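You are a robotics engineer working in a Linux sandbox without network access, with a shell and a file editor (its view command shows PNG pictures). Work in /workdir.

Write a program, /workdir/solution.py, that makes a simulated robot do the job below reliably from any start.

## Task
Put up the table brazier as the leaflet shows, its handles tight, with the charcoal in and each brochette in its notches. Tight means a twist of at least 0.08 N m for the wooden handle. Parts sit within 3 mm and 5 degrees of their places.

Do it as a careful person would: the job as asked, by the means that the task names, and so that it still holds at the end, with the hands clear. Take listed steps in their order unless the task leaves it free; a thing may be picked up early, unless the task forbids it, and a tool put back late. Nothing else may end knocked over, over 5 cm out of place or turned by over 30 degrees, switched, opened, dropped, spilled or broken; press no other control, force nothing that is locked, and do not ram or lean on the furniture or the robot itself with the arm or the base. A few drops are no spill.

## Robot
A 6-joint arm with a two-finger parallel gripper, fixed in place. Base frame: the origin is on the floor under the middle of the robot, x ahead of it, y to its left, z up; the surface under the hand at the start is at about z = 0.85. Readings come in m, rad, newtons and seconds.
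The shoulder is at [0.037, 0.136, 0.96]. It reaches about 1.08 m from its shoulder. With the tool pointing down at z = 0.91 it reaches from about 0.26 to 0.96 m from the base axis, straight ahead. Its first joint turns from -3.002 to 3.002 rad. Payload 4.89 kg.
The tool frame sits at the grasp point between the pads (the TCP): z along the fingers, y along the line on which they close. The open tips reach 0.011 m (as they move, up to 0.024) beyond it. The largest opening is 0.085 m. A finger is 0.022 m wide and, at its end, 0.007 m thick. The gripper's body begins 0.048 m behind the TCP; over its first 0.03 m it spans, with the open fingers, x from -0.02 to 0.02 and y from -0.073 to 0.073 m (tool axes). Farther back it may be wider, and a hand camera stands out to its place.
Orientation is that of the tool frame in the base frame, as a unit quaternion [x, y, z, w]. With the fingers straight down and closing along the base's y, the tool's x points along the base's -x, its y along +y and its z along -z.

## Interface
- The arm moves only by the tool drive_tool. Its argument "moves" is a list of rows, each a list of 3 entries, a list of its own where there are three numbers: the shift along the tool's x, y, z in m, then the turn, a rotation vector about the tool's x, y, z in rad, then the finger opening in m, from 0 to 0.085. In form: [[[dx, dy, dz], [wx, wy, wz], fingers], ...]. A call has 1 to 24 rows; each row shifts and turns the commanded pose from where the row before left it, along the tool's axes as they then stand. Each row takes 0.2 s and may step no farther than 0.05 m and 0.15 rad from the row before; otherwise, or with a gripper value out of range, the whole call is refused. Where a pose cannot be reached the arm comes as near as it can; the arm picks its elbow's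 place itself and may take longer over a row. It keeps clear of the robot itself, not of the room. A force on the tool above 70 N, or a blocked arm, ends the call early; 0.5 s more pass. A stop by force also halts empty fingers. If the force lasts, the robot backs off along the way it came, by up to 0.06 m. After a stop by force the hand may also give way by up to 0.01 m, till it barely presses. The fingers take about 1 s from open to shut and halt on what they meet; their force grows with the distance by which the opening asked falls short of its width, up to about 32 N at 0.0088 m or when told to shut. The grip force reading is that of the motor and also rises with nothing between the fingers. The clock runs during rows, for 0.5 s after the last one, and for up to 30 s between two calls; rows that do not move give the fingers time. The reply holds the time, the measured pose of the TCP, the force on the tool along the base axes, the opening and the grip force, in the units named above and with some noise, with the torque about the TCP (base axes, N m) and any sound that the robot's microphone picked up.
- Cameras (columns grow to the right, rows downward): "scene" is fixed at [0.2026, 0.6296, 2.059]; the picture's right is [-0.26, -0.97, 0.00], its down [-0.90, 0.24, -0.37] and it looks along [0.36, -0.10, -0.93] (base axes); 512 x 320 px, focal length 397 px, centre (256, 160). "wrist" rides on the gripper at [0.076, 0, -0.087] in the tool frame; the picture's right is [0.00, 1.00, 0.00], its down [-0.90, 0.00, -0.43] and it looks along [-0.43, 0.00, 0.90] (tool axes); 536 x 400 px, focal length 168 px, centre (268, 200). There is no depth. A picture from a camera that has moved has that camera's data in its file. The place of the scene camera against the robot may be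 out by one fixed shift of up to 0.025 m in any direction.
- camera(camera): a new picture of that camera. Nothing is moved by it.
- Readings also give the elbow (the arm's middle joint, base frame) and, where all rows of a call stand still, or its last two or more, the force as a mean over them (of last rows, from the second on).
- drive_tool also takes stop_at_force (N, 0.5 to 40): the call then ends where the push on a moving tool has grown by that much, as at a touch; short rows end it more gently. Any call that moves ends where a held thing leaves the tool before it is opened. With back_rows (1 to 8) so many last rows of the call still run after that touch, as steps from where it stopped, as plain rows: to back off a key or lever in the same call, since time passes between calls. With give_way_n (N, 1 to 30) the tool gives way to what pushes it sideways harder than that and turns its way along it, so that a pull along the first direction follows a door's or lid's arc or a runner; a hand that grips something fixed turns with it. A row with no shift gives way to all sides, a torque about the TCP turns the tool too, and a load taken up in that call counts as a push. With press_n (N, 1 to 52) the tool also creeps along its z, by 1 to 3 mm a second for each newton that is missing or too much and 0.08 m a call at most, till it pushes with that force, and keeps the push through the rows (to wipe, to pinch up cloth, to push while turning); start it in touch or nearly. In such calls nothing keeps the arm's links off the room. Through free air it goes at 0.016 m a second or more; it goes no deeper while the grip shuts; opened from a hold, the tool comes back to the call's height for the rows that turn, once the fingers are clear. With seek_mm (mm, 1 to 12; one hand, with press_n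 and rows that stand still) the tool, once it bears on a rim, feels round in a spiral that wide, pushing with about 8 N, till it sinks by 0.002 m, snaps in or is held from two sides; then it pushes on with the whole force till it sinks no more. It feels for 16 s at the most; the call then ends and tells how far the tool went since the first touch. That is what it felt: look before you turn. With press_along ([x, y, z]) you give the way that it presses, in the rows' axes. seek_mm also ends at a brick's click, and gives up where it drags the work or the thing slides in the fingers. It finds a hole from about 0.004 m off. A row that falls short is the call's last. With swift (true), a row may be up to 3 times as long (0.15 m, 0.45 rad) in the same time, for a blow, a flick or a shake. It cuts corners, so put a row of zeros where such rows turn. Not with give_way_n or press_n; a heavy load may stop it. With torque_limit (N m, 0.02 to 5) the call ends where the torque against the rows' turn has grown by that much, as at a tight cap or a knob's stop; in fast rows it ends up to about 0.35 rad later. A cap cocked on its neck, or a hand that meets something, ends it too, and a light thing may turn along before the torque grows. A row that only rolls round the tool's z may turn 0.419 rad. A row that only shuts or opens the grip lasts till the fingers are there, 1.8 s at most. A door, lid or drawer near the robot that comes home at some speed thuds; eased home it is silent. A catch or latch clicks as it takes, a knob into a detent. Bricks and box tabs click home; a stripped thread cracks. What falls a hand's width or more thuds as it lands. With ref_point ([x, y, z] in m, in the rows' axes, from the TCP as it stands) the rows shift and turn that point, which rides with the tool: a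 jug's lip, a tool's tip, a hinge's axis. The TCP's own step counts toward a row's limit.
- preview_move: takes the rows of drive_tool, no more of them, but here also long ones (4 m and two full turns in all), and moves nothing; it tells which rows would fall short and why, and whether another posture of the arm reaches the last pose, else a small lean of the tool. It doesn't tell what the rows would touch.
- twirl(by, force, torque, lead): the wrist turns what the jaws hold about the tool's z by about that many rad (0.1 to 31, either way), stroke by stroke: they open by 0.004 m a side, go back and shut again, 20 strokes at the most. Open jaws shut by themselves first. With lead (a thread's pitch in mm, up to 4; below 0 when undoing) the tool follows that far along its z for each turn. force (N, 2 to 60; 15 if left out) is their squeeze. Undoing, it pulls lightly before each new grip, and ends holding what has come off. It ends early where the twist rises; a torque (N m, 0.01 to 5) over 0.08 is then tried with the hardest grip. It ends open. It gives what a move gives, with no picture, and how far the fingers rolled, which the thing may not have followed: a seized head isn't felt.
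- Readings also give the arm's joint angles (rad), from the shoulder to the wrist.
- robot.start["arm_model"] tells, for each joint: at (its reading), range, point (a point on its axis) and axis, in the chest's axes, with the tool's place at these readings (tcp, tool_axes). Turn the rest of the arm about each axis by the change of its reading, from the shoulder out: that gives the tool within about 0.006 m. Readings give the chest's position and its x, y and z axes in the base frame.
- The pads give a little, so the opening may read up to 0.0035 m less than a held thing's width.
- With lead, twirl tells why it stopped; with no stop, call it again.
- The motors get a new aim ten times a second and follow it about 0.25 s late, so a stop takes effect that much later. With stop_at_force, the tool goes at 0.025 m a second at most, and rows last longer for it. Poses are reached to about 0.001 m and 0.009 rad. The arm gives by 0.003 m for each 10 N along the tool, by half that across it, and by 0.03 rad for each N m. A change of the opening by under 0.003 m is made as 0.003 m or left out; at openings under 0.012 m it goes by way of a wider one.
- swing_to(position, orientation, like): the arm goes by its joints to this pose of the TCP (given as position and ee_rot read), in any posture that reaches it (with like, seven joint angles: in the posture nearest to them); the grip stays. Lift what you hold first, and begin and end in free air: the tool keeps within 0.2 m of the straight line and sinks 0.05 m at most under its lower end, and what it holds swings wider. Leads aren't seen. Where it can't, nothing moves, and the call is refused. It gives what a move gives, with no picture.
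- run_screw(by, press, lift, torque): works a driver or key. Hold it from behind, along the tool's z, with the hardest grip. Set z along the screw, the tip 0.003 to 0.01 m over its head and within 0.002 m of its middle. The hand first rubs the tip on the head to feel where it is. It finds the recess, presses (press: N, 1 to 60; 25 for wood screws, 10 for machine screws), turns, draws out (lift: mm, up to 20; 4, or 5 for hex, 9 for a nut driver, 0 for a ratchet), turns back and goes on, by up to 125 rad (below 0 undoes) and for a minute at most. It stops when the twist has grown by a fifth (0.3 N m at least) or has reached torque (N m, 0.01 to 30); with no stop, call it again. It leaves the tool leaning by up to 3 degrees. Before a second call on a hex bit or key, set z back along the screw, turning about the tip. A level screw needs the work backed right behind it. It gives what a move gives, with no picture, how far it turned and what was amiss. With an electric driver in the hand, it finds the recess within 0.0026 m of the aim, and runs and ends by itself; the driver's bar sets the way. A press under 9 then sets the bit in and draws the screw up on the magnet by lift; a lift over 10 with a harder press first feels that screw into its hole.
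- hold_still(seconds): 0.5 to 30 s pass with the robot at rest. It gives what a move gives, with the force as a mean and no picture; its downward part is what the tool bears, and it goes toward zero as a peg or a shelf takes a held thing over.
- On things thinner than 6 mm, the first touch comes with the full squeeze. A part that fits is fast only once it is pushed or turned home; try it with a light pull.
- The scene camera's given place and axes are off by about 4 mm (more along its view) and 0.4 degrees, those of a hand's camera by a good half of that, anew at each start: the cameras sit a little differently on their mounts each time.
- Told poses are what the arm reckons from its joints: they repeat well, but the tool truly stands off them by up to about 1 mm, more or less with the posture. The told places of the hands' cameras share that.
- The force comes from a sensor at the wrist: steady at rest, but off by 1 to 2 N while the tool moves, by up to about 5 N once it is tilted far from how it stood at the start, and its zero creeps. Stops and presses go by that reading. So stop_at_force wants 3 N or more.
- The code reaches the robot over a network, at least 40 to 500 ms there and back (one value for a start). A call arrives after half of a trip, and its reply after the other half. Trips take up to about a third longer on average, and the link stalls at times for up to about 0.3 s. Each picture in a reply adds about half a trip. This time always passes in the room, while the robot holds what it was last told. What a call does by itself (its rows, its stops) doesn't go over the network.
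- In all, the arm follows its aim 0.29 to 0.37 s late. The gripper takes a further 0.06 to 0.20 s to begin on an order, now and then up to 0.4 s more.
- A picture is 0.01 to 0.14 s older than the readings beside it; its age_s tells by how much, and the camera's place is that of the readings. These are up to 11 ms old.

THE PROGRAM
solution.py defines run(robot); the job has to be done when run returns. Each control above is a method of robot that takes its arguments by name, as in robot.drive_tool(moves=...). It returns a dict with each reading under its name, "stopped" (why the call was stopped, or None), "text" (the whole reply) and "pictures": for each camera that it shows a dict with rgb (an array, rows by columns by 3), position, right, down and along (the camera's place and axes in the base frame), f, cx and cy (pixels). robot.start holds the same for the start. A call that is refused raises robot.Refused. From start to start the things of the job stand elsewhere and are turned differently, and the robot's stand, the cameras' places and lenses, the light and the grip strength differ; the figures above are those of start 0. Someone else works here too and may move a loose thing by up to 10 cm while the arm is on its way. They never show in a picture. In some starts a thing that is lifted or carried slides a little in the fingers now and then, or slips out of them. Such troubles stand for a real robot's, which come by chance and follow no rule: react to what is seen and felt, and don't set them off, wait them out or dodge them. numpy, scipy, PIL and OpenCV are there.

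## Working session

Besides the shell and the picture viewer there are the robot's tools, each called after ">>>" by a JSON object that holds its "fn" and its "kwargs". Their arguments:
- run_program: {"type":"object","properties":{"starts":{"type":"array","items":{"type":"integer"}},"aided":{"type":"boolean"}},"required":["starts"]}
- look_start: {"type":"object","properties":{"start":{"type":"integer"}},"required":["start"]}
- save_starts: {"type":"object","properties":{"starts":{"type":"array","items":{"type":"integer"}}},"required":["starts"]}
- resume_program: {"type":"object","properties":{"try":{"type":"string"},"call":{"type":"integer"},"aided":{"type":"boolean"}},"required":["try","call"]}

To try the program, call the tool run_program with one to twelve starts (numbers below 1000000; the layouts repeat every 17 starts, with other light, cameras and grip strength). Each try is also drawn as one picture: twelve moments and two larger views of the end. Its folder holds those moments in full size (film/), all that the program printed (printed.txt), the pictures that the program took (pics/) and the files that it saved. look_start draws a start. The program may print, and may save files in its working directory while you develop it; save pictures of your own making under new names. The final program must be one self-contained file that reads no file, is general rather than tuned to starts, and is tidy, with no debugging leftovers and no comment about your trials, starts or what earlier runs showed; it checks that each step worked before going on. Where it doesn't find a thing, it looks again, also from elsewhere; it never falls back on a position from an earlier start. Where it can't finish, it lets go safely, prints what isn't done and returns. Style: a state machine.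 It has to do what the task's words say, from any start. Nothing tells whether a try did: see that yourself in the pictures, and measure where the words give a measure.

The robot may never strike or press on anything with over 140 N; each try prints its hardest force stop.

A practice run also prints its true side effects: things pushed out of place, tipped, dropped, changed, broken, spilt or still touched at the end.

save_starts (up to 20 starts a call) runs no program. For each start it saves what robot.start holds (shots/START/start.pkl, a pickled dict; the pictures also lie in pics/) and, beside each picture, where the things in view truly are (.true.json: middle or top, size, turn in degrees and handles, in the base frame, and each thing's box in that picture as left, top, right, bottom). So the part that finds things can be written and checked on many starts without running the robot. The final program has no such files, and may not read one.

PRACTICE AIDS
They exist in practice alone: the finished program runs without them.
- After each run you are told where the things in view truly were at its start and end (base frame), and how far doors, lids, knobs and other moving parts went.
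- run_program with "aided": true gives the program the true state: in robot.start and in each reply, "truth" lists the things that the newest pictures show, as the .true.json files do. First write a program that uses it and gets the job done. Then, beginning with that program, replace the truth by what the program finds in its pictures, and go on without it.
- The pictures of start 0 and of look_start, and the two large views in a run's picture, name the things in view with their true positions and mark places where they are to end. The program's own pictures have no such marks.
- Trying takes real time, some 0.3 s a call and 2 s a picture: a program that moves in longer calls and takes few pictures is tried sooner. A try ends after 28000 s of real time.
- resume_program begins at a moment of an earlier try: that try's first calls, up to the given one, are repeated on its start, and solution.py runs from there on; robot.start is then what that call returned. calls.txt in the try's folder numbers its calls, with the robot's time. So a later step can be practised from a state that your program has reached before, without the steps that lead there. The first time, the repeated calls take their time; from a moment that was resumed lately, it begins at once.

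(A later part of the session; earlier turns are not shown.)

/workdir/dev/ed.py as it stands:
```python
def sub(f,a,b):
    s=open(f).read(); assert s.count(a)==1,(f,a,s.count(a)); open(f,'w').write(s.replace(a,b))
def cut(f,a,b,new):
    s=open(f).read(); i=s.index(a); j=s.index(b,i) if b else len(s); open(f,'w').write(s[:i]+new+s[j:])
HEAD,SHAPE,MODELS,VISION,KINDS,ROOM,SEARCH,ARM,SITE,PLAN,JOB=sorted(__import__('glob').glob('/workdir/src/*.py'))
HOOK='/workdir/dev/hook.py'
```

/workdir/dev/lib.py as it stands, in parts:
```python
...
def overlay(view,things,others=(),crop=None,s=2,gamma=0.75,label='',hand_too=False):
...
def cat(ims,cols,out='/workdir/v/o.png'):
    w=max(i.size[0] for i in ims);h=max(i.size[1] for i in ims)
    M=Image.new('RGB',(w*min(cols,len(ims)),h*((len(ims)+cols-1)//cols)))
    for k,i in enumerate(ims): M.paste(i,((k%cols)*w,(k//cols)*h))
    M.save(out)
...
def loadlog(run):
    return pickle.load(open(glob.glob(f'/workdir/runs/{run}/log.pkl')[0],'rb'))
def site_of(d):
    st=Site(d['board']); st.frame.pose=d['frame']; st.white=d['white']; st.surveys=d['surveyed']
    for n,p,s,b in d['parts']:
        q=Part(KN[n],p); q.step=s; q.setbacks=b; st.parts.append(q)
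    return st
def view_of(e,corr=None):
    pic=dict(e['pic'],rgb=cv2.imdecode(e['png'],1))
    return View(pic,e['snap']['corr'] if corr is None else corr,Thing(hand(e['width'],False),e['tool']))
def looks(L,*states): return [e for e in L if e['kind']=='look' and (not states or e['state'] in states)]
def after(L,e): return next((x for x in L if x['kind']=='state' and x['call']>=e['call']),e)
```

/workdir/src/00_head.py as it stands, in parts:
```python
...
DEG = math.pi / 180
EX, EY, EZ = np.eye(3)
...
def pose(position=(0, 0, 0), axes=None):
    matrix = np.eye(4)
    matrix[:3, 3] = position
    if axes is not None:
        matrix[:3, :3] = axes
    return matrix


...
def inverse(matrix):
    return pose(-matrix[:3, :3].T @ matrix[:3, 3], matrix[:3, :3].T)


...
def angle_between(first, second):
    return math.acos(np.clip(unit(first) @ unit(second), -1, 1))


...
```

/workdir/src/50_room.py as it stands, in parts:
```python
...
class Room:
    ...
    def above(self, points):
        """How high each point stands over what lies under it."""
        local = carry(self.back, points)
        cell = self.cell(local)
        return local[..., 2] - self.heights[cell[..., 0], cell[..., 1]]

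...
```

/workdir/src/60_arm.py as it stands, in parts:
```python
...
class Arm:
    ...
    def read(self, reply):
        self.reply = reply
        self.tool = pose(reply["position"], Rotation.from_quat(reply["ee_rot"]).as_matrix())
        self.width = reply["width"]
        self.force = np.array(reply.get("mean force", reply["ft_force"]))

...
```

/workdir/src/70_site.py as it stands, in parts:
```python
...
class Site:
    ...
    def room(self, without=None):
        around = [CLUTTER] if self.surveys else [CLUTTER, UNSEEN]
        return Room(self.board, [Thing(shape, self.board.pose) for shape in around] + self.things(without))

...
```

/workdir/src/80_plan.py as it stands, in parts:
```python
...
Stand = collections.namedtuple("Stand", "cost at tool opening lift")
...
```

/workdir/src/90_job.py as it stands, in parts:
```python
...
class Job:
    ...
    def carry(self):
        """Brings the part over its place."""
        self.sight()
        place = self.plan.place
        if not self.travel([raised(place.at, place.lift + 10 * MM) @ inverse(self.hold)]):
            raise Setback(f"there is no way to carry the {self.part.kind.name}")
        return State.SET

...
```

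>>> {"fn": "run_program", "kwargs": {"starts": [0,2,3,4,7,8,9,10,11,12,15,16], "aided": true}}

```text
start 0: the program ran to its end; ended at 2213 s after 907 calls; force stops 0; side effects: none; picture: runs/017_start0/film.png
truly, at the start (base frame, m): brazier frame middle [0.642, 0.365, 0.898], turned -90.0 degrees; ash pan middle [0.581, 0.821, 0.87], turned -162.0 degrees; fire grate middle [0.642, 0.665, 0.873], turned 0.0 degrees; charcoal briquette middle [0.528, 0.518, 0.872], turned 165.0 degrees; charcoal briquette middle [0.504, 0.455, 0.86], turned -61.0 degrees; charcoal briquette middle [0.462, 0.309, 0.86], turned 17.0 degrees; charcoal briquette middle [0.494, 0.256, 0.86], turned -150.0 degrees; charcoal briquette middle [0.557, 0.348, 0.872], turned 170.0 degrees; charcoal briquette middle [0.447, 0.36, 0.86], turned 160.0 degrees; end plate middle [0.574, 0.572, 0.892], turned 0.0 degrees; notched side middle [0.743, 0.485, 0.892], turned -90.0 degrees; end plate middle [0.574, 0.156, 0.892], turned 0.0 degrees; notched side middle [0.743, 0.245, 0.892], turned -90.0 degrees; kefta brochette middle [0.665, 0.113, 0.878], turned -90.0 degrees; chicken brochette middle [0.665, 0.035, 0.878], turned -90.0 degrees; pepper brochette middle [0.665, -0.043, 0.878], turned -90.0 degrees
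truly, at the end (base frame, m): brazier frame middle [0.642, 0.365, 0.898], turned -90.0 degrees; ash pan middle [0.642, 0.365, 0.9], turned -91.0 degrees; fire grate middle [0.642, 0.365, 0.919], turned 90.0 degrees; charcoal briquette middle [0.665, 0.365, 0.922], turned 136.0 degrees; charcoal briquette middle [0.619, 0.433, 0.922], turned -121.0 degrees; charcoal briquette middle [0.618, 0.366, 0.922], turned -10.0 degrees; charcoal briquette middle [0.617, 0.296, 0.922], turned -134.0 degrees; charcoal briquette middle [0.665, 0.297, 0.922], turned -175.0 degrees; charcoal briquette middle [0.665, 0.433, 0.922], turned 116.0 degrees; end plate middle [0.643, 0.48, 0.922], turned 0.0 degrees; notched side middle [0.591, 0.364, 0.922], turned -90.0 degrees; end plate middle [0.641, 0.249, 0.922], turned 0.0 degrees; notched side middle [0.693, 0.365, 0.922], turned -90.0 degrees; kefta brochette middle [0.62, 0.28, 0.947], turned -90.0 degrees; chicken brochette middle [0.62, 0.314, 0.947], turned -90.0 degrees; pepper brochette middle [0.619, 0.348, 0.947], turned -90.0 degrees
127 step 3 CARRY the arm did not get through (stopped in row 6: the held thing left the tool; the commanded pose is now the mea
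153 step 3 CARRY the arm did not get through (stopped in row 7: the held thing left the tool; the commanded pose is now the mea
291 step 7 CARRY the arm did not get through (stopped in row 8: the held thing left the tool; the commanded pose is now the mea
315 step 7 CARRY the arm did not get through (stopped in row 7: the held thing left the tool; the commanded pose is now the mea
383 step 8 CHECK the end plate is off its place by 5.4 mm and 7.7 degrees
395 step 8 PICK the arm did not get through (stopped in row 8: the held thing left the tool; the commanded pose is now the mea
541 step 12 CARRY the arm did not get through (stopped in row 5: the held thing left the tool; the commanded pose is now the mea
744 step 15 CARRY the arm did not get through (stopped in row 8: the held thing left the tool; the commanded pose is now the mea
759 step 15 EXAMINE the chicken brochette is not where it was
the brazier is put up
end 907 undone [] t 3397

start 2: the program ran to its end; ended at 2223 s after 924 calls; force stops 0; side effects: none; picture: runs/017_start2/film.png
truly, at the start (base frame, m): brazier frame middle [0.692, 0.415, 0.898], turned -90.0 degrees; ash pan middle [0.613, 0.887, 0.87], turned 114.0 degrees; fire grate middle [0.692, 0.715, 0.873], turned 0.0 degrees; charcoal briquette middle [0.555, 0.572, 0.864], turned 89.0 degrees; charcoal briquette middle [0.542, 0.456, 0.86], turned -28.0 degrees; charcoal briquette middle [0.498, 0.309, 0.86], turned -178.0 degrees; charcoal briquette middle [0.505, 0.354, 0.86], turned -14.0 degrees; charcoal briquette middle [0.578, 0.288, 0.872], turned 122.0 degrees; charcoal briquette middle [0.54, 0.399, 0.86], turned -173.0 degrees; end plate middle [0.624, 0.622, 0.892], turned 0.0 degrees; notched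 side middle [0.793, 0.535, 0.892], turned -90.0 degrees; end plate middle [0.624, 0.206, 0.892], turned 0.0 degrees; notched side middle [0.793, 0.295, 0.892], turned -90.0 degrees; kefta brochette middle [0.715, 0.163, 0.878], turned -90.0 degrees; chicken brochette middle [0.715, 0.085, 0.878], turned -90.0 degrees; pepper brochette middle [0.715, 0.007, 0.878], turned -90.0 degrees
truly, at the end (base frame, m): brazier frame middle [0.692, 0.415, 0.898], turned -90.0 degrees; ash pan middle [0.691, 0.415, 0.9], turned 90.0 degrees; fire grate middle [0.691, 0.414, 0.919], turned 90.0 degrees; charcoal briquette middle [0.668, 0.482, 0.922], turned -43.0 degrees; charcoal briquette middle [0.714, 0.483, 0.922], turned 1.0 degrees; charcoal briquette middle [0.668, 0.414, 0.922], turned 165.0 degrees; charcoal briquette middle [0.667, 0.346, 0.922], turned -59.0 degrees; charcoal briquette middle [0.715, 0.346, 0.922], turned 122.0 degrees; charcoal briquette middle [0.716, 0.415, 0.922], turned -167.0 degrees; end plate middle [0.693, 0.531, 0.922], turned 0.0 degrees; notched side middle [0.641, 0.414, 0.922], turned -90.0 degrees; end plate middle [0.692, 0.3, 0.922], turned 0.0 degrees; notched side middle [0.742, 0.414, 0.922], turned -90.0 degrees; kefta brochette middle [0.671, 0.33, 0.947], turned -90.0 degrees; chicken brochette middle [0.67, 0.364, 0.947], turned -90.0 degrees; pepper brochette middle [0.67, 0.398, 0.947], turned -90.0 degrees
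48 step 0 PICK the ash pan has been moved
73 step 0 EXAMINE the ash pan is not where it was
95 step 0 CARRY the arm did not get through (stopped in row 4: the held thing left the tool; the commanded pose is now the mea
330 step 7 CHECK the briquette is off its place by 3.0 mm and 10.3 degrees
368 step 7 CHECK the briquette is off its place by 3.1 mm and 10.2 degrees
464 step 10 CARRY the arm did not get through (stopped in row 5: the held thing left the tool; the commanded pose is now the mea
775 step 15 PICK the arm did not get through (stopped in row 7: the held thing left the tool; the commanded pose is now the mea
the brazier is put up
end 924 undone [] t 3540

start 3: the program ran to its end; ended at 1885 s after 742 calls; force stops 0; side effects: none; picture: runs/017_start3/film.png
truly, at the start (base frame, m): brazier frame middle [0.742, 0.365, 0.898], turned -90.0 degrees; ash pan middle [0.671, 0.777, 0.87], turned 174.0 degrees; fire grate middle [0.742, 0.665, 0.873], turned 0.0 degrees; charcoal briquette middle [0.595, 0.531, 0.864], turned 89.0 degrees; charcoal briquette middle [0.572, 0.437, 0.86], turned 60.0 degrees; charcoal briquette middle [0.552, 0.314, 0.86], turned -15.0 degrees; charcoal briquette middle [0.581, 0.251, 0.86], turned 102.0 degrees; charcoal briquette middle [0.648, 0.368, 0.872], turned 141.0 degrees; charcoal briquette middle [0.591, 0.386, 0.86], turned -142.0 degrees; end plate middle [0.674, 0.572, 0.892], turned 0.0 degrees; notched side middle [0.843, 0.485, 0.892], turned -90.0 degrees; end plate middle [0.674, 0.156, 0.892], turned 0.0 degrees; notched side middle [0.843, 0.245, 0.892], turned -90.0 degrees; kefta brochette middle [0.765, 0.113, 0.878], turned -90.0 degrees; chicken brochette middle [0.765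, 0.035, 0.878], turned -90.0 degrees; pepper brochette middle [0.765, -0.043, 0.878], turned -90.0 degrees
truly, at the end (base frame, m): brazier frame middle [0.742, 0.365, 0.898], turned -90.0 degrees; ash pan middle [0.742, 0.365, 0.9], turned -90.0 degrees; fire grate middle [0.743, 0.365, 0.919], turned 90.0 degrees; charcoal briquette middle [0.72, 0.434, 0.922], turned -38.0 degrees; charcoal briquette middle [0.766, 0.434, 0.922], turned 58.0 degrees; charcoal briquette middle [0.72, 0.366, 0.922], turned -30.0 degrees; charcoal briquette middle [0.72, 0.298, 0.922], turned 102.0 degrees; charcoal briquette middle [0.766, 0.296, 0.922], turned 140.0 degrees; charcoal briquette middle [0.766, 0.364, 0.922], turned -172.0 degrees; end plate middle [0.742, 0.481, 0.922], turned 0.0 degrees; notched side middle [0.692, 0.365, 0.922], turned -90.0 degrees; end plate middle [0.742, 0.251, 0.922], turned 0.0 degrees; notched side middle [0.792, 0.365, 0.922], turned -90.0 degrees; kefta brochette middle [0.721, 0.281, 0.947], turned -90.0 degrees; chicken brochette middle [0.721, 0.314, 0.947], turned -90.0 degrees; pepper brochette middle [0.72, 0.348, 0.947], turned -90.0 degrees
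253 step 7 CARRY the arm did not get through (stopped in row 15: the held thing left the tool; the commanded pose is now the me
420 step 11 CHECK the notched side is off its place by 2.0 mm and 0.1 degrees
592 step 15 PICK the arm did not get through (stopped in row 7: the held thing left the tool; the commanded pose is now the mea
the brazier is put up
end 742 undone [] t 3070

start 4: the program ran to its end; ended at 1946 s after 676 calls; force stops 0; side effects: none; picture: runs/017_start4/film.png
truly, at the start (base frame, m): brazier frame middle [0.792, 0.365, 0.898], turned -90.0 degrees; ash pan middle [0.734, 0.83, 0.87], turned -168.0 degrees; fire grate middle [0.702, 0.674, 0.873], turned 7.0 degrees; charcoal briquette middle [0.691, 0.529, 0.872], turned 95.0 degrees; charcoal briquette middle [0.653, 0.464, 0.864], turned 90.0 degrees; charcoal briquette middle [0.657, 0.395, 0.865], turned 145.0 degrees; charcoal briquette middle [0.704, 0.213, 0.872], turned 32.0 degrees; charcoal briquette middle [0.598, 0.231, 0.86], turned -160.0 degrees; charcoal briquette middle [0.637, 0.289, 0.86], turned 131.0 degrees; end plate middle [0.724, 0.572, 0.892], turned 0.0 degrees; notched side middle [0.893, 0.485, 0.892], turned -90.0 degrees; end plate middle [0.724, 0.156, 0.892], turned 0.0 degrees; notched side middle [0.893, 0.245, 0.892], turned -90.0 degrees; kefta brochette middle [0.815, 0.113, 0.878], turned -90.0 degrees; chicken brochette middle [0.815, 0.035, 0.878], turned -90.0 degrees; pepper brochette middle [0.815, -0.043, 0.878], turned -90.0 degrees
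truly, at the end (base frame, m): brazier frame middle [0.792, 0.365, 0.898], turned -90.0 degrees; ash pan middle [0.793, 0.364, 0.9], turned -90.0 degrees; fire grate middle [0.792, 0.364, 0.919], turned 90.0 degrees; charcoal briquette middle [0.817, 0.432, 0.922], turned 31.0 degrees; charcoal briquette middle [0.769, 0.432, 0.922], turned 11.0 degrees; charcoal briquette middle [0.77, 0.364, 0.922], turned 150.0 degrees; charcoal briquette middle [0.816, 0.296, 0.922], turned 53.0 degrees; charcoal briquette middle [0.769, 0.297, 0.922], turned -157.0 degrees; charcoal briquette middle [0.816, 0.364, 0.922], turned 123.0 degrees; end plate middle [0.793, 0.48, 0.922], turned 0.0 degrees; notched side middle [0.742, 0.365, 0.922], turned -90.0 degrees; end plate middle [0.791, 0.249, 0.922], turned 0.0 degrees; notched side middle [0.842, 0.365, 0.922], turned -90.0 degrees; kefta brochette middle [0.77, 0.28, 0.947], turned -90.0 degrees; chicken brochette middle [0.77, 0.314, 0.947], turned -90.0 degrees; pepper brochette middle [0.77, 0.348, 0.947], turned -90.0 degrees
103 step 2 EXAMINE the briquette is not where it was
the brazier is put up
end 676 undone [] t 3126

start 7: the program ran to its end; ended at 1810 s after 727 calls; force stops 0; side effects: none; picture: runs/017_start7/film.png
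truly, at the start (base frame, m): brazier frame middle [0.692, 0.365, 0.898], turned -90.0 degrees; ash pan middle [0.661, 0.836, 0.87], turned 146.0 degrees; fire grate middle [0.692, 0.665, 0.873], turned 0.0 degrees; charcoal briquette middle [0.598, 0.195, 0.872], turned 69.0 degrees; charcoal briquette middle [0.529, 0.449, 0.86], turned -4.0 degrees; charcoal briquette middle [0.557, 0.393, 0.865], turned -123.0 degrees; charcoal briquette middle [0.526, 0.314, 0.86], turned -80.0 degrees; charcoal briquette middle [0.605, 0.336, 0.872], turned 85.0 degrees; charcoal briquette middle [0.545, 0.241, 0.86], turned 56.0 degrees; end plate middle [0.624, 0.572, 0.892], turned 0.0 degrees; notched side middle [0.793, 0.485, 0.892], turned -90.0 degrees; end plate middle [0.624, 0.156, 0.892], turned 0.0 degrees; notched side middle [0.793, 0.245, 0.892], turned -90.0 degrees; kefta brochette middle [0.715, 0.113, 0.878], turned -90.0 degrees; chicken brochette middle [0.715, 0.035, 0.878], turned -90.0 degrees; pepper brochette middle [0.715, -0.043, 0.878], turned -90.0 degrees
truly, at the end (base frame, m): brazier frame middle [0.692, 0.365, 0.898], turned -90.0 degrees; ash pan middle [0.692, 0.365, 0.9], turned 90.0 degrees; fire grate middle [0.692, 0.364, 0.919], turned 90.0 degrees; charcoal briquette middle [0.669, 0.296, 0.922], turned -11.0 degrees; charcoal briquette middle [0.715, 0.433, 0.922], turned -4.0 degrees; charcoal briquette middle [0.668, 0.433, 0.922], turned -99.0 degrees; charcoal briquette middle [0.715, 0.364, 0.922], turned -96.0 degrees; charcoal briquette middle [0.715, 0.296, 0.922], turned 100.0 degrees; charcoal briquette middle [0.669, 0.364, 0.922], turned 39.0 degrees; end plate middle [0.693, 0.481, 0.922], turned 0.0 degrees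; notched side middle [0.643, 0.365, 0.922], turned -90.0 degrees; end plate middle [0.692, 0.249, 0.922], turned 0.0 degrees; notched side middle [0.743, 0.365, 0.922], turned -90.0 degrees; kefta brochette middle [0.67, 0.279, 0.947], turned -90.0 degrees; chicken brochette middle [0.67, 0.314, 0.947], turned -90.0 degrees; pepper brochette middle [0.669, 0.348, 0.947], turned -90.0 degrees
224 step 6 EXAMINE the briquette is not where it was
324 step 8 CHECK the end plate is off its place by 1.9 mm and 7.6 degrees
the brazier is put up
end 727 undone [] t 2957

start 8: the program ran to its end; ended at 1774 s after 707 calls; force stops 0; side effects: none; picture: runs/017_start8/film.png
truly, at the start (base frame, m): brazier frame middle [0.592, 0.465, 0.898], turned -90.0 degrees; ash pan middle [0.532, 0.911, 0.87], turned -6.0 degrees; fire grate middle [0.514, 0.767, 0.873], turned -179.0 degrees; charcoal briquette middle [0.483, 0.631, 0.872], turned 48.0 degrees; charcoal briquette middle [0.415, 0.581, 0.86], turned 89.0 degrees; charcoal briquette middle [0.411, 0.412, 0.86], turned -130.0 degrees; charcoal briquette middle [0.492, 0.461, 0.872], turned -9.0 degrees; charcoal briquette middle [0.411, 0.357, 0.86], turned 41.0 degrees; charcoal briquette middle [0.496, 0.386, 0.872], turned 104.0 degrees; end plate middle [0.524, 0.672, 0.892], turned 0.0 degrees; notched side middle [0.693, 0.585, 0.892], turned -90.0 degrees; end plate middle [0.524, 0.256, 0.892], turned 0.0 degrees; notched side middle [0.693, 0.345, 0.892], turned -90.0 degrees; kefta brochette middle [0.615, 0.213, 0.878], turned -90.0 degrees; chicken brochette middle [0.615, 0.135, 0.878], turned -90.0 degrees; pepper brochette middle [0.615, 0.057, 0.878], turned -90.0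 degrees
truly, at the end (base frame, m): brazier frame middle [0.592, 0.465, 0.898], turned -90.0 degrees; ash pan middle [0.592, 0.465, 0.9], turned 90.0 degrees; fire grate middle [0.592, 0.465, 0.919], turned -90.0 degrees; charcoal briquette middle [0.616, 0.533, 0.922], turned 0.0 degrees; charcoal briquette middle [0.569, 0.533, 0.922], turned 74.0 degrees; charcoal briquette middle [0.569, 0.397, 0.922], turned -146.0 degrees; charcoal briquette middle [0.616, 0.465, 0.922], turned -42.0 degrees; charcoal briquette middle [0.568, 0.465, 0.922], turned 13.0 degrees; charcoal briquette middle [0.616, 0.397, 0.922], turned 128.0 degrees; end plate middle [0.592, 0.581, 0.922], turned 0.0 degrees; notched side middle [0.642, 0.465, 0.922], turned -90.0 degrees; end plate middle [0.591, 0.35, 0.922], turned 0.0 degrees; notched side middle [0.541, 0.465, 0.922], turned -90.0 degrees; kefta brochette middle [0.571, 0.381, 0.947], turned -90.0 degrees; chicken brochette middle [0.57, 0.414, 0.947], turned -90.0 degrees; pepper brochette middle [0.571, 0.448, 0.947], turned -90.0 degrees
338 step 9 CHECK the end plate is off its place by 1.3 mm and 4.6 degrees
the brazier is put up
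end 707 undone [] t 2937

start 9: the program ran to its end; ended at 1709 s after 689 calls; force stops 0; side effects: none; picture: runs/017_start9/film.png
truly, at the start (base frame, m): brazier frame middle [0.742, 0.365, 0.898], turned -90.0 degrees; ash pan middle [0.687, 0.849, 0.869], turned -57.0 degrees; fire grate middle [0.714, 0.674, 0.873], turned -178.0 degrees; charcoal briquette middle [0.649, 0.5, 0.872], turned 169.0 degrees; charcoal briquette middle [0.642, 0.455, 0.872], turned -90.0 degrees; charcoal briquette middle [0.603, 0.377, 0.864], turned -90.0 degrees; charcoal briquette middle [0.546, 0.39, 0.86], turned 2.0 degrees; charcoal briquette middle [0.557, 0.298, 0.86], turned 103.0 degrees; charcoal briquette middle [0.566, 0.224, 0.86], turned 133.0 degrees; end plate middle [0.674, 0.572, 0.892], turned 0.0 degrees; notched side middle [0.843, 0.485, 0.892], turned -90.0 degrees; end plate middle [0.674, 0.156, 0.892], turned 0.0 degrees; notched side middle [0.843, 0.245, 0.892], turned -90.0 degrees; kefta brochette middle [0.765, 0.113, 0.878], turned -90.0 degrees; chicken brochette middle [0.765, 0.035, 0.878], turned -90.0 degrees; pepper brochette middle [0.765, -0.043, 0.878], turned -90.0 degrees
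truly, at the end (base frame, m): brazier frame middle [0.742, 0.365, 0.898], turned -90.0 degrees; ash pan middle [0.743, 0.365, 0.9], turned -90.0 degrees; fire grate middle [0.742, 0.365, 0.919], turned -90.0 degrees; charcoal briquette middle [0.765, 0.364, 0.922], turned 169.0 degrees; charcoal briquette middle [0.765, 0.297, 0.922], turned -120.0 degrees; charcoal briquette middle [0.719, 0.434, 0.922], turned 80.0 degrees; charcoal briquette middle [0.766, 0.433, 0.922], turned -11.0 degrees; charcoal briquette middle [0.718, 0.296, 0.922], turned 102.0 degrees; charcoal briquette middle [0.719, 0.364, 0.922], turned 117.0 degrees; end plate middle [0.742, 0.481, 0.922], turned 0.0 degrees; notched side middle [0.693, 0.365, 0.922], turned -90.0 degrees; end plate middle [0.742, 0.25, 0.922], turned 0.0 degrees; notched side middle [0.793, 0.365, 0.922], turned -90.0 degrees; kefta brochette middle [0.721, 0.28, 0.947], turned -90.0 degrees; chicken brochette middle [0.721, 0.314, 0.947], turned -90.0 degrees; pepper brochette middle [0.721, 0.347, 0.947], turned -90.0 degrees
231 step 6 EXAMINE the briquette is not where it was
the brazier is put up
end 689 undone [] t 2872

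start 10: the program ran to its end; ended at 1830 s after 694 calls; force stops 0; side effects: none; picture: runs/017_start10/film.png
truly, at the start (base frame, m): brazier frame middle [0.692, 0.365, 0.898], turned -90.0 degrees; ash pan middle [0.697, 0.864, 0.868], turned 98.0 degrees; fire grate middle [0.652, 0.667, 0.873], turned -3.0 degrees; charcoal briquette middle [0.559, 0.522, 0.866], turned -48.0 degrees; charcoal briquette middle [0.592, 0.455, 0.872], turned -90.0 degrees; charcoal briquette middle [0.544, 0.21, 0.864], turned -86.0 degrees; charcoal briquette middle [0.516, 0.309, 0.86], turned -158.0 degrees; charcoal briquette middle [0.495, 0.213, 0.86], turned -64.0 degrees; charcoal briquette middle [0.542, 0.372, 0.86], turned -81.0 degrees; end plate middle [0.624, 0.572, 0.892], turned 0.0 degrees; notched side middle [0.793, 0.485, 0.892], turned -90.0 degrees; end plate middle [0.624, 0.156, 0.892], turned 0.0 degrees; notched side middle [0.793, 0.245, 0.892], turned -90.0 degrees; kefta brochette middle [0.715, 0.113, 0.878], turned -90.0 degrees; chicken brochette middle [0.715, 0.035, 0.878], turned -90.0 degrees; pepper brochette middle [0.716, -0.043, 0.878], turned -90.0 degrees
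truly, at the end (base frame, m): brazier frame middle [0.692, 0.365, 0.898], turned -90.0 degrees; ash pan middle [0.692, 0.366, 0.9], turned 90.0 degrees; fire grate middle [0.691, 0.365, 0.919], turned 90.0 degrees; charcoal briquette middle [0.666, 0.366, 0.922], turned -39.0 degrees; charcoal briquette middle [0.714, 0.365, 0.922], turned -123.0 degrees; charcoal briquette middle [0.667, 0.433, 0.922], turned -24.0 degrees; charcoal briquette middle [0.715, 0.434, 0.922], turned -145.0 degrees; charcoal briquette middle [0.668, 0.298, 0.922], turned -66.0 degrees; charcoal briquette middle [0.715, 0.297, 0.922], turned -79.0 degrees; end plate middle [0.692, 0.48, 0.922], turned 0.0 degrees; notched side middle [0.642, 0.365, 0.922], turned -90.0 degrees; end plate middle [0.692, 0.25, 0.922], turned 0.0 degrees; notched side middle [0.743, 0.365, 0.922], turned -90.0 degrees; kefta brochette middle [0.715, 0.113, 0.878], turned -90.0 degrees; chicken brochette middle [0.715, 0.035, 0.878], turned -90.0 degrees; pepper brochette middle [0.716, -0.043, 0.878], turned -90.0 degrees
338 step 9 CARRY the arm did not get through (stopped in row 5: the held thing left the tool; the commanded pose is now the mea
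437 step 11 CHECK the notched side is off its place by 2.1 mm and 0.1 degrees
497 step 12 CARRY the arm did not get through (stopped in row 12: the held thing left the tool; the commanded pose is now the me
567 step 13 PICK the handle has been moved
572 step 13 EXAMINE the handle is not where it was
586 step 13 EXAMINE there is no way to take the handle
629 step 13 EXAMINE there is no way to take the handle
633 step 13 EXAMINE there is no way to take the handle
637 step 13 EXAMINE there is no way to take the handle
685 step 13 EXAMINE there is no way to take the handle
689 step 13 EXAMINE there is no way to take the handle
693 step 13 EXAMINE there is no way to take the handle
not done: handle, kefta brochette, chicken brochette, pepper brochette, pepper brochette, chicken brochette, kefta brochette
end 694 undone [13, 14, 15, 16, 17, 18, 19] t 3117

start 11: the program ran to its end; ended at 1639 s after 577 calls; force stops 0; side effects: none; picture: runs/017_start11/film.png
truly, at the start (base frame, m): brazier frame middle [0.592, 0.315, 0.898], turned -90.0 degrees; ash pan middle [0.592, 0.73, 0.87], turned 0.0 degrees; fire grate middle [0.592, 0.615, 0.873], turned 0.0 degrees; charcoal briquette middle [0.448, 0.488, 0.864], turned -95.0 degrees; charcoal briquette middle [0.437, 0.403, 0.86], turned 7.0 degrees; charcoal briquette middle [0.492, 0.345, 0.872], turned -90.0 degrees; charcoal briquette middle [0.477, 0.296, 0.872], turned -171.0 degrees; charcoal briquette middle [0.409, 0.26, 0.86], turned -61.0 degrees; charcoal briquette middle [0.409, 0.173, 0.86], turned -29.0 degrees; end plate middle [0.524, 0.522, 0.892], turned 0.0 degrees; notched side middle [0.693, 0.435, 0.892], turned -90.0 degrees; end plate middle [0.524, 0.106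, 0.892], turned 0.0 degrees; notched side middle [0.693, 0.195, 0.892], turned -90.0 degrees; kefta brochette middle [0.615, 0.063, 0.878], turned -90.0 degrees; chicken brochette middle [0.615, -0.015, 0.878], turned -90.0 degrees; pepper brochette middle [0.615, -0.093, 0.878], turned -90.0 degrees
truly, at the end (base frame, m): brazier frame middle [0.592, 0.315, 0.898], turned -90.0 degrees; ash pan middle [0.592, 0.315, 0.9], turned 90.0 degrees; fire grate middle [0.591, 0.315, 0.919], turned 90.0 degrees; charcoal briquette middle [0.567, 0.383, 0.922], turned 42.0 degrees; charcoal briquette middle [0.615, 0.383, 0.922], turned 23.0 degrees; charcoal briquette middle [0.615, 0.315, 0.922], turned -117.0 degrees; charcoal briquette middle [0.615, 0.247, 0.922], turned 176.0 degrees; charcoal briquette middle [0.569, 0.247, 0.922], turned -63.0 degrees; charcoal briquette middle [0.567, 0.315, 0.922], turned -31.0 degrees; end plate middle [0.592, 0.43, 0.922], turned 0.0 degrees; notched side middle [0.642, 0.314, 0.922], turned -90.0 degrees; end plate middle [0.592, 0.201, 0.922], turned 0.0 degrees; notched side middle [0.541, 0.314, 0.922], turned 90.0 degrees; kefta brochette middle [0.616, 0.063, 0.878], turned -90.0 degrees; chicken brochette middle [0.616, -0.015, 0.878], turned -90.0 degrees; pepper brochette middle [0.616, -0.093, 0.878], turned -90.0 degrees
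297 step 9 PICK the arm did not get through (stopped in row 7: the held thing left the tool; the commanded pose is now the mea
373 step 10 CHECK the notched side is off its place by 1.6 mm and 8.0 degrees
385 step 10 PICK the arm did not get through (stopped in row 8: the held thing left the tool; the commanded pose is now the mea
460 step 12 EXAMINE there is no way to take the handle
464 step 12 EXAMINE there is no way to take the handle
468 step 12 EXAMINE there is no way to take the handle
512 step 12 EXAMINE there is no way to take the handle
516 step 12 EXAMINE there is no way to take the handle
520 step 12 EXAMINE there is no way to take the handle
568 step 12 EXAMINE there is no way to take the handle
572 step 12 EXAMINE there is no way to take the handle
576 step 12 EXAMINE there is no way to take the handle
not done: handle, handle, kefta brochette, chicken brochette, pepper brochette, pepper brochette, chicken brochette, kefta brochette
end 577 undone [12, 13, 14, 15, 16, 17, 18, 19] t 2715

start 12: the program ran to its end; ended at 1982 s after 796 calls; force stops 0; side effects: none; picture: runs/017_start12/film.png
truly, at the start (base frame, m): brazier frame middle [0.692, 0.365, 0.898], turned -90.0 degrees; ash pan middle [0.666, 0.831, 0.87], turned 12.0 degrees; fire grate middle [0.692, 0.665, 0.873], turned 0.0 degrees; charcoal briquette middle [0.592, 0.515, 0.872], turned -90.0 degrees; charcoal briquette middle [0.543, 0.478, 0.86], turned -41.0 degrees; charcoal briquette middle [0.592, 0.299, 0.872], turned 126.0 degrees; charcoal briquette middle [0.545, 0.36, 0.86], turned -126.0 degrees; charcoal briquette middle [0.507, 0.298, 0.86], turned 110.0 degrees; charcoal briquette middle [0.527, 0.219, 0.86], turned 30.0 degrees;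 end plate middle [0.624, 0.572, 0.892], turned 0.0 degrees; notched side middle [0.793, 0.485, 0.892], turned -90.0 degrees; end plate middle [0.624, 0.156, 0.892], turned 0.0 degrees; notched side middle [0.793, 0.245, 0.892], turned -90.0 degrees; kefta brochette middle [0.715, 0.113, 0.878], turned -90.0 degrees; chicken brochette middle [0.715, 0.035, 0.878], turned -90.0 degrees; pepper brochette middle [0.716, -0.043, 0.878], turned -90.0 degrees
truly, at the end (base frame, m): brazier frame middle [0.692, 0.365, 0.898], turned -90.0 degrees; ash pan middle [0.693, 0.364, 0.9], turned 90.0 degrees; fire grate middle [0.692, 0.365, 0.919], turned 90.0 degrees; charcoal briquette middle [0.715, 0.434, 0.922], turned -163.0 degrees; charcoal briquette middle [0.669, 0.366, 0.922], turned -48.0 degrees; charcoal briquette middle [0.716, 0.297, 0.922], turned 129.0 degrees; charcoal briquette middle [0.716, 0.365, 0.922], turned -122.0 degrees; charcoal briquette middle [0.669, 0.297, 0.922], turned 107.0 degrees; charcoal briquette middle [0.668, 0.434, 0.922], turned 45.0 degrees; end plate middle [0.692, 0.48, 0.922], turned 0.0 degrees; notched side middle [0.641, 0.365, 0.922], turned -90.0 degrees; end plate middle [0.692, 0.25, 0.922], turned 0.0 degrees; notched side middle [0.742, 0.365, 0.922], turned -90.0 degrees; kefta brochette middle [0.669, 0.28, 0.947], turned -90.0 degrees; chicken brochette middle [0.671, 0.314, 0.947], turned -90.0 degrees; pepper brochette middle [0.669, 0.348, 0.947], turned -90.0 degrees
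87 step 1 PICK the arm did not get through (stopped in row 7: the held thing left the tool; the commanded pose is now the mea
367 step 10 SET the notched side does not go into its place
489 step 12 CARRY the arm did not get through (stopped in row 7: the held thing left the tool; the commanded pose is now the mea
the brazier is put up
end 796 undone [] t 3199

start 15: the program ran to its end; ended at 684 s after 260 calls; force stops 0; side effects: none; picture: runs/017_start15/film.png
truly, at the start (base frame, m): brazier frame middle [0.642, 0.415, 0.898], turned -90.0 degrees; ash pan middle [0.561, 0.888, 0.869], turned 179.0 degrees; fire grate middle [0.642, 0.715, 0.873], turned 0.0 degrees; charcoal briquette middle [0.538, 0.577, 0.872], turned -93.0 degrees; charcoal briquette middle [0.489, 0.462, 0.86], turned -61.0 degrees; charcoal briquette middle [0.478, 0.375, 0.86], turned -35.0 degrees; charcoal briquette middle [0.536, 0.331, 0.872], turned 45.0 degrees; charcoal briquette middle [0.456, 0.269, 0.86], turned 28.0 degrees; charcoal briquette middle [0.542, 0.265, 0.872], turned -90.0 degrees; end plate middle [0.574, 0.622, 0.892], turned 0.0 degrees; notched side middle [0.743, 0.535, 0.892], turned -90.0 degrees; end plate middle [0.574, 0.206, 0.892], turned 0.0 degrees; notched side middle [0.743, 0.295, 0.892], turned -90.0 degrees; kefta brochette middle [0.665, 0.163, 0.878], turned -90.0 degrees; chicken brochette middle [0.665, 0.085, 0.878], turned -90.0 degrees; pepper brochette middle [0.665, 0.007, 0.878], turned -90.0 degrees
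truly, at the end (base frame, m): brazier frame middle [0.642, 0.415, 0.898], turned -90.0 degrees; ash pan middle [0.574, 0.946, 0.858], turned -174.0 degrees; fire grate middle [0.642, 0.715, 0.873], turned 0.0 degrees; charcoal briquette middle [0.536, 0.331, 0.872], turned 45.0 degrees; charcoal briquette middle [0.456, 0.269, 0.86], turned 28.0 degrees; charcoal briquette middle [0.542, 0.265, 0.872], turned -90.0 degrees; notched side middle [0.743, 0.535, 0.892], turned -90.0 degrees; end plate middle [0.574, 0.206, 0.892], turned 0.0 degrees; notched side middle [0.743, 0.295, 0.892], turned -90.0 degrees; kefta brochette middle [0.665, 0.163, 0.878], turned -90.0 degrees; chicken brochette middle [0.665, 0.085, 0.878], turned -90.0 degrees; pepper brochette middle [0.665, 0.007, 0.878], turned -90.0 degrees; pepper brochette middle [0.666, -0.032, 0.878], turned -90.0 degrees; chicken brochette middle [0.665, 0.046, 0.878], turned -90.0 degrees; kefta brochette middle [0.665, 0.124, 0.878], turned -90.0 degrees; wooden handle middle [0.441, 0.146, 0.865], turned -26.0 degrees
52 step 0 CARRY there is no way to carry the ash pan
74 step 0 CARRY there is no way to carry the ash pan
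96 step 0 PICK the ash pan has been moved
148 step 0 CARRY there is no way to carry the ash pan
172 step 0 CARRY there is no way to carry the ash pan
199 step 0 CARRY there is no way to carry the ash pan
225 step 0 CARRY there is no way to carry the ash pan
244 step 0 PICK the ash pan has been moved
256 step 0 CARRY there is no way to carry the ash pan
not done: ash pan, grate, briquette, briquette, briquette, briquette, briquette, briquette, end plate, end plate, notched side, notched side, handle, handle, kefta brochette, chicken brochette, pepper brochette, pepper brochette, chicken brochette, kefta brochette
end 260 undone [0, 1, 2, 3, 4, 5, 6, 7, 8, 9, 10, 11, 12, 13, 14, 15, 16, 17, 18, 19] t 1452

start 16: the program ran to its end; ended at 1910 s after 687 calls; force stops 0; side effects: none; picture: runs/017_start16/film.png
truly, at the start (base frame, m): brazier frame middle [0.742, 0.365, 0.898], turned -90.0 degrees; ash pan middle [0.721, 0.844, 0.869], turned 50.0 degrees; fire grate middle [0.742, 0.665, 0.873], turned 0.0 degrees; charcoal briquette middle [0.642, 0.515, 0.872], turned -90.0 degrees; charcoal briquette middle [0.648, 0.469, 0.872], turned -97.0 degrees; charcoal briquette middle [0.574, 0.252, 0.86], turned 67.0 degrees; charcoal briquette middle [0.636, 0.391, 0.872], turned 141.0 degrees; charcoal briquette middle [0.581, 0.343, 0.86], turned 97.0 degrees; charcoal briquette middle [0.631, 0.278, 0.872], turned -91.0 degrees; end plate middle [0.674, 0.572, 0.892], turned 0.0 degrees; notched side middle [0.843, 0.485, 0.892], turned -90.0 degrees; end plate middle [0.674, 0.156, 0.892], turned 0.0 degrees; notched side middle [0.843, 0.245, 0.892], turned -90.0 degrees; kefta brochette middle [0.765, 0.113, 0.878], turned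 -90.0 degrees; chicken brochette middle [0.765, 0.035, 0.878], turned -90.0 degrees; pepper brochette middle [0.765, -0.043, 0.878], turned -90.0 degrees
truly, at the end (base frame, m): brazier frame middle [0.742, 0.365, 0.898], turned -90.0 degrees; ash pan middle [0.742, 0.366, 0.9], turned 89.0 degrees; fire grate middle [0.743, 0.365, 0.919], turned 90.0 degrees; charcoal briquette middle [0.719, 0.364, 0.922], turned 163.0 degrees; charcoal briquette middle [0.766, 0.432, 0.922], turned -142.0 degrees; charcoal briquette middle [0.72, 0.433, 0.922], turned 87.0 degrees; charcoal briquette middle [0.767, 0.365, 0.922], turned 116.0 degrees; charcoal briquette middle [0.719, 0.297, 0.922], turned 96.0 degrees; charcoal briquette middle [0.766, 0.296, 0.922], turned -74.0 degrees; end plate middle [0.742, 0.48, 0.922], turned 0.0 degrees; notched side middle [0.793, 0.365, 0.922], turned -90.0 degrees; end plate middle [0.741, 0.249, 0.922], turned 0.0 degrees; notched side middle [0.692, 0.365, 0.922], turned -90.0 degrees; kefta brochette middle [0.721, 0.28, 0.947], turned -90.0 degrees; chicken brochette middle [0.721, 0.314, 0.947], turned -90.0 degrees; pepper brochette middle [0.722, 0.348, 0.947], turned -90.0 degrees
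98 step 2 EXAMINE the briquette is not where it was
the brazier is put up
end 687 undone [] t 3006
```

```bash
cd /workdir; cat v/t13.txt | cut -c1-330; grep -h -B3 -A3 "left the tool" runs/017_start0/verbose.txt | grep -v '^!!' | cut -c1-170 | head -70
```

```text
1 ash3.4/30 gra0.5/0 bri0.8/0 bri0.9/0 bri!!! bri0.8/0 bri0.9/0 bri>3.6/15 bri5.1/58 end0.5/0 end0.2/0 not2.0/0 not2.5/0 han>4.1/55 han0.2/0 han>4.5/55 han0.4/0 kef1.4/0 chi1.6/0 pep1.5/0 pep3.5/0 chi1.2/0 kef0.8/0 26s
2 ash>6.2/30 ash1.8/10 gra2.5/20 bri0.9/0 bri1.1/0 bri1.0/0 bri1.1/0 bri5.8/58 bri1.0/0 end0.6/0 end0.2/0 not1.9/0 not3.3/0 han>5.4/15 han>3.5/55 han0.2/0 han>4.8/55 han0.4/0 kef1.2/0 chi1.4/0 pep1.6/0 pep2.6/0 chi1.2/0 kef1.6/0 36s
3 ash3.1/30 gra2.2/20 bri0.8/0 bri1.5/0 bri0.8/0 bri0.7/0 bri0.8/0 bri6.2/58 end0.5/0 end0.2/0 not2.0/0 not4.0/20 han>4.6/55 han0.3/0 han>5.0/55 han0.4/0 kef0.8/0 chi1.6/0 pep1.8/0 pep3.5/0 chi1.3/0 kef1.1/0 51s
4 ash5.0/40 gra1.8/10 bri1.0/0 bri>3.4/0 bri>3.9/58 bri0.8/0 bri1.5/0 bri0.8/0 bri5.6/58 bri0.7/0 end1.1/10 end0.1/0 not2.1/0 not6.0/30 han>6.1/55 han1.6/6 han>4.8/55 han0.4/0 kef1.2/0 chi1.6/0 pep1.7/0 pep2.6/0 chi1.6/0 kef1.1/0 294s
5 ash3.7/30 gra0.7/0 bri0.9/0 bri0.9/0 bri1.4/0 bri>1.9/0 bri4.5/58 bri0.9/0 bri0.8/0 end0.4/0 end0.1/0 not2.0/0 not2.5/0 han!!! han>5.4/55 han0.4/0 kef1.3/0 chi1.5/0 pep1.6/0 pep3.8/0 chi1.4/0 kef1.3/0 347s
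6 ash1.5/10 gra0.7/0 bri0.8/0 bri0.8/0 bri0.8/0 bri0.9/0 bri0.8/0 bri!!! end0.5/0 end0.1/0 not2.0/0 not2.6/0 han>4.6/55 han0.2/0 han>5.1/55 han0.4/0 kef1.0/0 chi1.3/0 pep1.6/0 pep2.5/0 chi2.5/0 kef1.5/0 34s
7 ash>6.6/40 ash1.1/0 gra1.4/10 bri0.9/0 bri>4.7/58 bri0.8/0 bri0.8/0 bri1.2/0 bri0.9/0 bri0.8/0 end0.5/0 end0.2/0 not2.0/0 not2.1/0 han>5.4/55 han0.2/0 han>4.7/55 han0.4/0 kef1.1/0 chi1.5/0 pep1.5/0 pep3.3/0 chi1.3/0 kef1.4/0 32s
8 ash>6.9/30 ash1.2/10 gra1.2/0 bri0.9/0 bri1.2/0 bri1.4/0 bri0.8/0 bri0.9/0 bri1.2/0 end0.6/0 end0.2/0 not1.9/0 not3.1/10 han>5.5/45 han0.2/0 han>5.5/55 han0.3/0 kef1.0/0 chi1.5/0 pep1.4/0 pep3.7/0 chi1.6/0 kef1.6/0 54s
9 ash>6.3/40 ash1.3/10 gra2.0/20 bri5.9/58 bri1.7/0 bri1.0/0 bri1.1/0 bri1.0/0 bri1.2/0 end0.5/0 end0.1/0 not3.1/10 not2.0/0 han>5.5/55 han0.3/0 han>4.3/55 han0.4/0 kef1.0/0 chi1.3/0 pep1.7/0 pep3.7/0 chi1.1/0 kef1.2/0 211s
10 ash>6.9/40 ash0.9/0 gra1.3/10 bri0.9/0 bri0.9/0 bri>3.9/15 bri5.1/58 bri5.2/58 bri0.9/0 bri0.7/0 end0.5/0 end0.2/0 not1.9/0 not2.1/0 han>1.7/0 han>3.6/55 han0.2/0 han>4.2/55 han0.4/0 kef1.0/0 chi1.5/0 pep1.7/0 pep3.5/0 chi1.3/0 kef1.5/0 419s
119 step 3 briquette [-138.    90.    -1.3] tilt 0 merit 0.79 plan 2.2 lean 10 final 1 err [-0.1 -0.1  0.7] t0 t 917
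   held 126 [-0.2  0.3 -0.2] [ 0. -0.] sup 0.68 w 26.5 f 9 err [-0.2 -0.8  1. ] t0
   stop 127 stopped in row 6: the held thing left the too [-0.5  0.1 -0.3]
143 step 3 briquette [-113.9  152.9   10.7] tilt 0 merit 0.75 plan 1.1 lean 0 final 1 err [-0.  -0.3  0.6] t0 t 989
   held 152 [ 0.  -0.2 -0. ] [ 0. -0.] sup 0.73 w 26.8 f 9 err [-0.2 -0.4  0.8] t0
   stop 153 stopped in row 7: the held thing left the too [ 0.4 -0.1  0.5]
170 step 3 briquette [-103.   121.3   10.7] tilt 0 merit 0.72 plan 0.9 lean 0 final 1 err [-0.1 -0.8  0.7] t0 t 1072
   held 178 [-0.1  0.2 -0.1] [-0. -0.] sup 0.74 w 26.5 f 8 err [ 0.2 -0.7  1.2] t0
   held 181 [ 0.1  0.  -1.3] [-0. -0.] sup 0.72 w 26.5 f 8 err [0.1 0.4 0.1] t0
--
281 step 7 briquette [-146.4   72.     2.4] tilt 89 merit 0.81 plan 5.9 lean 58 final 1 err [ 0.5 -0.2  0.4] t90 t 1447
   held 290 [-2.  -0.3 -1.4] [0.  5.8] sup 0.77 w 26.5 f 8 err [-0.3 -0.4 -1.6] t90
   stop 291 stopped in row 8: the held thing left the too [-0.2 -1.   3.7]
306 step 7 briquette [-187.5   53.    -1.4] tilt 0 merit 0.83 plan 0.7 lean 0 final 1 err [-0.6 -1.2  0.7] t180 t 1521
   held 314 [0.1 0.2 0. ] [ 0. -0.] sup 0.76 w 26.5 f 8 err [-0.3 -0.2  0.9] t180
   stop 315 stopped in row 7: the held thing left the too [0.2 0.2 0.9]
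330 step 7 briquette [-215.7   23.    -1.3] tilt 0 merit 0.80 plan 0.7 lean 0 final 1 err [ 0.3 -0.2  0.7] t180 t 1598
   held 339 [ 0.1  0.1 -0. ] [ 0. -0.] sup 0.75 w 26.5 f 9 err [ 0.3 -0.5  0.8] t180
   held 342 [0.1 0.3 0.1] [ 0. -0.] sup 0.68 w 26.5 f 8 err [ 0.5 -0.1  0. ] t180
--
388 step 8 end plate [ -0.6 116.1  53.2] tilt 7 merit 0.74 plan 0.8 lean 0 final 1 err [-0.7  2.1 -6.9] t2 t 1791
   stop 395 stopped in row 8: the held thing left the too [ 0.   0.4 -0.2]
410 step 8 end plate [  0.7 115.   60.1] tilt 0 merit 0.88 plan 0.3 lean 0 final 1 err [-0.4  0.  -0. ] t0 t 1853
   held 420 [0.  0.6 0. ] [0. 0.] sup 0.71 w 2.9 f 27 err [ 0.1  0.1 -0.2] t0
   held 422 [-0.   0.2 -0. ] [ 0. -0.] sup 0.72 w 2.9 f 27 err [ 0.1 -0.4  0.7] t0
--
530 step 12 handle [-194.6 -280.5    3.6] tilt 92 merit 0.86 plan 4.4 lean 55 final 0  t 2200
   held 538 [-0.1  0.  -0.1] [0. 0.] sup 0.80 w 29.1 f 31 
   stop 541 stopped in row 5: the held thing left the too [ 0.8 -1.2  2.1]
556 step 12 handle [-183.2 -166.5    3.7] tilt 92 merit 0.89 plan 2.1 lean 0 final 0  t 2275
   held 565 [0.2 0.2 0.1] [ 0. -0.] sup 0.81 w 29.6 f 32 
   held 568 [ 0.3 -0.2  0.1] [ 0. -0.] sup 0.77 w 29.6 f 31 
--
734 step 15 chicken brochette [  22.9 -329.8   15.3] tilt 90 merit 0.56 plan 1.5 lean 0 final 1 err [-0.7  0.2 -0.5] t0 t 2930
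   held 742 [0.1 0.2 0. ] [ 0. -0.] sup 0.62 w 12.5 f 10 err [-0.4  0.3 -0.7] t0
   stop 744 stopped in row 8: the held thing left the too [ 0.3 -0.6  0.1]
771 step 15 chicken brochette [  20.1 -244.9   20.6] tilt 94 merit 0.61 plan 1.0 lean 0 final 1 err [0.4 0.2 0.7] t72 t 3027
   held 778 [-0.   0.3 -0. ] [-0.  0.] sup 0.62 w 12.5 f 13 err [ 0.   0.2 -0.5] t72
```

```bash
cd /workdir && cat > dev/t22.py <<'EOF'
# slip-outs: height of the part over the ground at the stop, robot time since the grip, and where it was found
exec(open('/workdir/dev/lib.py').read())
import re
np.set_printoptions(precision=0)
for run in sys.argv[1:]:
    L=loadlog(run); V=open(f'/workdir/runs/{run}/verbose.txt').read()
    for c in map(int,re.findall(r'stop (\d+) stopped in row \d+: the held',V)):
        e=next(e for e in L if e['kind']=='state' and e['call']>=c); sn=e['snap']; st=site_of(sn); p=st.parts[sn['part']]; B=inverse(sn['board'])
        pick=Stand(*sn['plan'][2]); P=sn['aim']@sn['hold']; m=carry(P,p.shape.middle); pre=[x for x in L if x['kind']=='state' and x['call']<c][-1]['state']
        nx=next((x for x in L if x['kind']=='state' and x['call']>c and x['state']=='PICK'),None); q=site_of(nx['snap']).parts[nx['snap']['part']] if nx else p
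        print(run[4:],c,pre,p.kind.name,'from',carry(B@pick.at,p.shape.middle)*1e3,'at',carry(B,m)*1e3,'free %.0f'%(st.room(p).above(carry(P,p.shape.skin)).min()*1e3),'next',carry(B,q.middle)*1e3,'%.0f'%(angle_between(q.pose[:3,2],EZ)/DEG))
EOF
python3 dev/t22.py $(cd runs; ls -d 017*); sed -n '120,130p' runs/017_start0/calls.txt | cut -c1-200; grep -h "text" runs/017_*/verbose.txt | cut -c1-250 | head -5
```

```text
start0 127 CARRY briquette from [-138.   90.   -1.] at [-112.   48.   68.] free 57 next [-114.  153.   11.] 0
start0 153 CARRY briquette from [-114.  153.   11.] at [-96.  92.  71.] free 61 next [-103.  121.   11.] 0
start0 291 CARRY briquette from [-146.   72.    2.] at [-191.   10.   40.] free 37 next [-188.   53.   -1.] 0
start0 315 CARRY briquette from [-188.   53.   -1.] at [-256.  -15.   51.] free 53 next [-216.   23.   -1.] 0
start0 395 PICK end plate from [ -1. 116.  53.] at [ -2. 116.  98.] free -6 next [  1. 115.  60.] 0
start0 541 CARRY handle from [-195. -280.    4.] at [-173. -123.   47.] free 34 next [-183. -167.    4.] 92
start0 744 CARRY chicken brochette from [  23. -330.   15.] at [  20. -190.  101.] free 88 next [  20. -245.   21.] 94
start10 338 CARRY end plate from [ -68. -209.   30.] at [-144. -196.   69.] free 39 next [ -77. -209.   30.] 3
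start10 497 CARRY handle from [-198. -118.    3.] at [-233. -135.   35.] free 24 next [-299. -134.    3.] 92
start11 297 PICK end plate from [ -68. -209.   31.] at [ -68. -209.   51.] free 10 next [ -68. -209.   26.] 3
start11 385 PICK notched side from [48.  0. 60.] at [47. -0. 96.] free -5 next [52.  1. 61.] 8
start12 87 PICK grate from [  0. 300.  11.] at [  1. 300.  31.] free 20 next [  0. 300.  11.] 0
start12 489 CARRY handle from [-201. -150.   11.] at [-134.  -77.   91.] free 80 next [-107.  -99.   15.] 92
start2 95 CARRY ash pan from [-192.  448.   -4.] at [-163.  403.   51.] free 42 next [-190.  444.   -4.] 0
start2 464 CARRY notched side from [ 100. -120.   31.] at [ 100. -119.   75.] free 34 next [  99. -115.   31.] 3
start2 775 PICK chicken brochette from [  23. -330.   16.] at [  23. -330.   36.] free 11 next [  22. -328.   16.] 90
start3 253 CARRY briquette from [-147.  166.    3.] at [-240.   19.   83.] free 79 next [-207.   62.    2.] 89
start3 592 PICK chicken brochette from [  24. -330.   16.] at [  24. -330.   36.] free 11 next [  23. -330.   15.] 91
120 315.9 s drive_tool
121 320.5 s drive_tool
122 320.5 s camera
123 324.6 s drive_tool
124 326.4 s drive_tool
125 328.5 s drive_tool
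126 328.6 s camera
127 330.9 s drive_tool
128 332.6 s drive_tool
129 335.4 s drive_tool
130 337.3 s drive_tool
```

```bash
cd /workdir
cat > dev/t23.py <<'EOF'
# show the last looks of runs, with the part's place
exec(open('/workdir/dev/lib.py').read())
np.set_printoptions(precision=1); ims=[]
for a in sys.argv[2:]:
    run,c=a.split(':'); L=loadlog(run); e=min(looks(L),key=lambda e:abs(e['call']-int(c))); sn=after(L,e)['snap']; st=site_of(sn); th=[st.frame]+st.parts
    if e['snap']['part'] is not None and len(sn['parts'])==len(e['snap']['parts']):
        p=st.parts[e['snap']['part']]; print(a,p.kind.name,carry(inverse(sn['board']),p.middle)*1e3,p.pose[:3,2],sn['board'][:2,3]*1e3)
    ims.append(overlay(view_of(e),th,th,s=float(sys.argv[1]),label=a))
cat(ims,2)
EOF
python3 dev/t23.py 1.1 017_start10:584 017_start11:458 017_start15:42 017_start15:52; head -8 runs/017_start15/verbose.txt | cut -c1-200
```

```text
017_start10:584 handle [-150.3 -348.5    3.6] [ 0.9 -0.5 -0. ] [691.3 364.9]
017_start11:458 handle [-154.4 -355.3    3.8] [-0.6  0.8 -0. ] [592.  314.5]
017_start15:42 ash pan [-81.  473.3   7.1] [0.  0.3 1. ] [641.6 415. ]
017_start15:52 ash pan [-81.5 473.1  22.2] [0.  0.3 1. ] [641.6 415. ]
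   stop 16 stopped in row 19: the force on the tool chan [0.  0.  0.5]
survey 38 [] [641.6 415.  892.2] t 570
43 step 0 ash pan [-81.  473.3   7.1] tilt 16 merit 0.81 plan 6.2 lean 40 final 0 err [0.3 0.4 0.2] t15 t 611
   held 52 [ 0.2  1.2 -0.1] [ 2.6 -0.1] sup 0.66 w 3.1 f 30 err [ 0.8 -0.8  0.2] t16
!! 52 CARRY there is no way to carry the ash pan
   held 54 [ 0.   1.5 -0.1] [ 2.8 -0.1] sup 0.65 w 3.1 f 31 err [-0.  -0.7 -0.6] t16
   held 56 [ 0.2  1.5 -0.1] [ 2.9 -0.1] sup 0.66 w 3.1 f 31 err [ 0.3 -0.7 -0.7] t16
   stop 61 stopped in row 16: the force on the tool chan [0.3 0.9 0.8]
```

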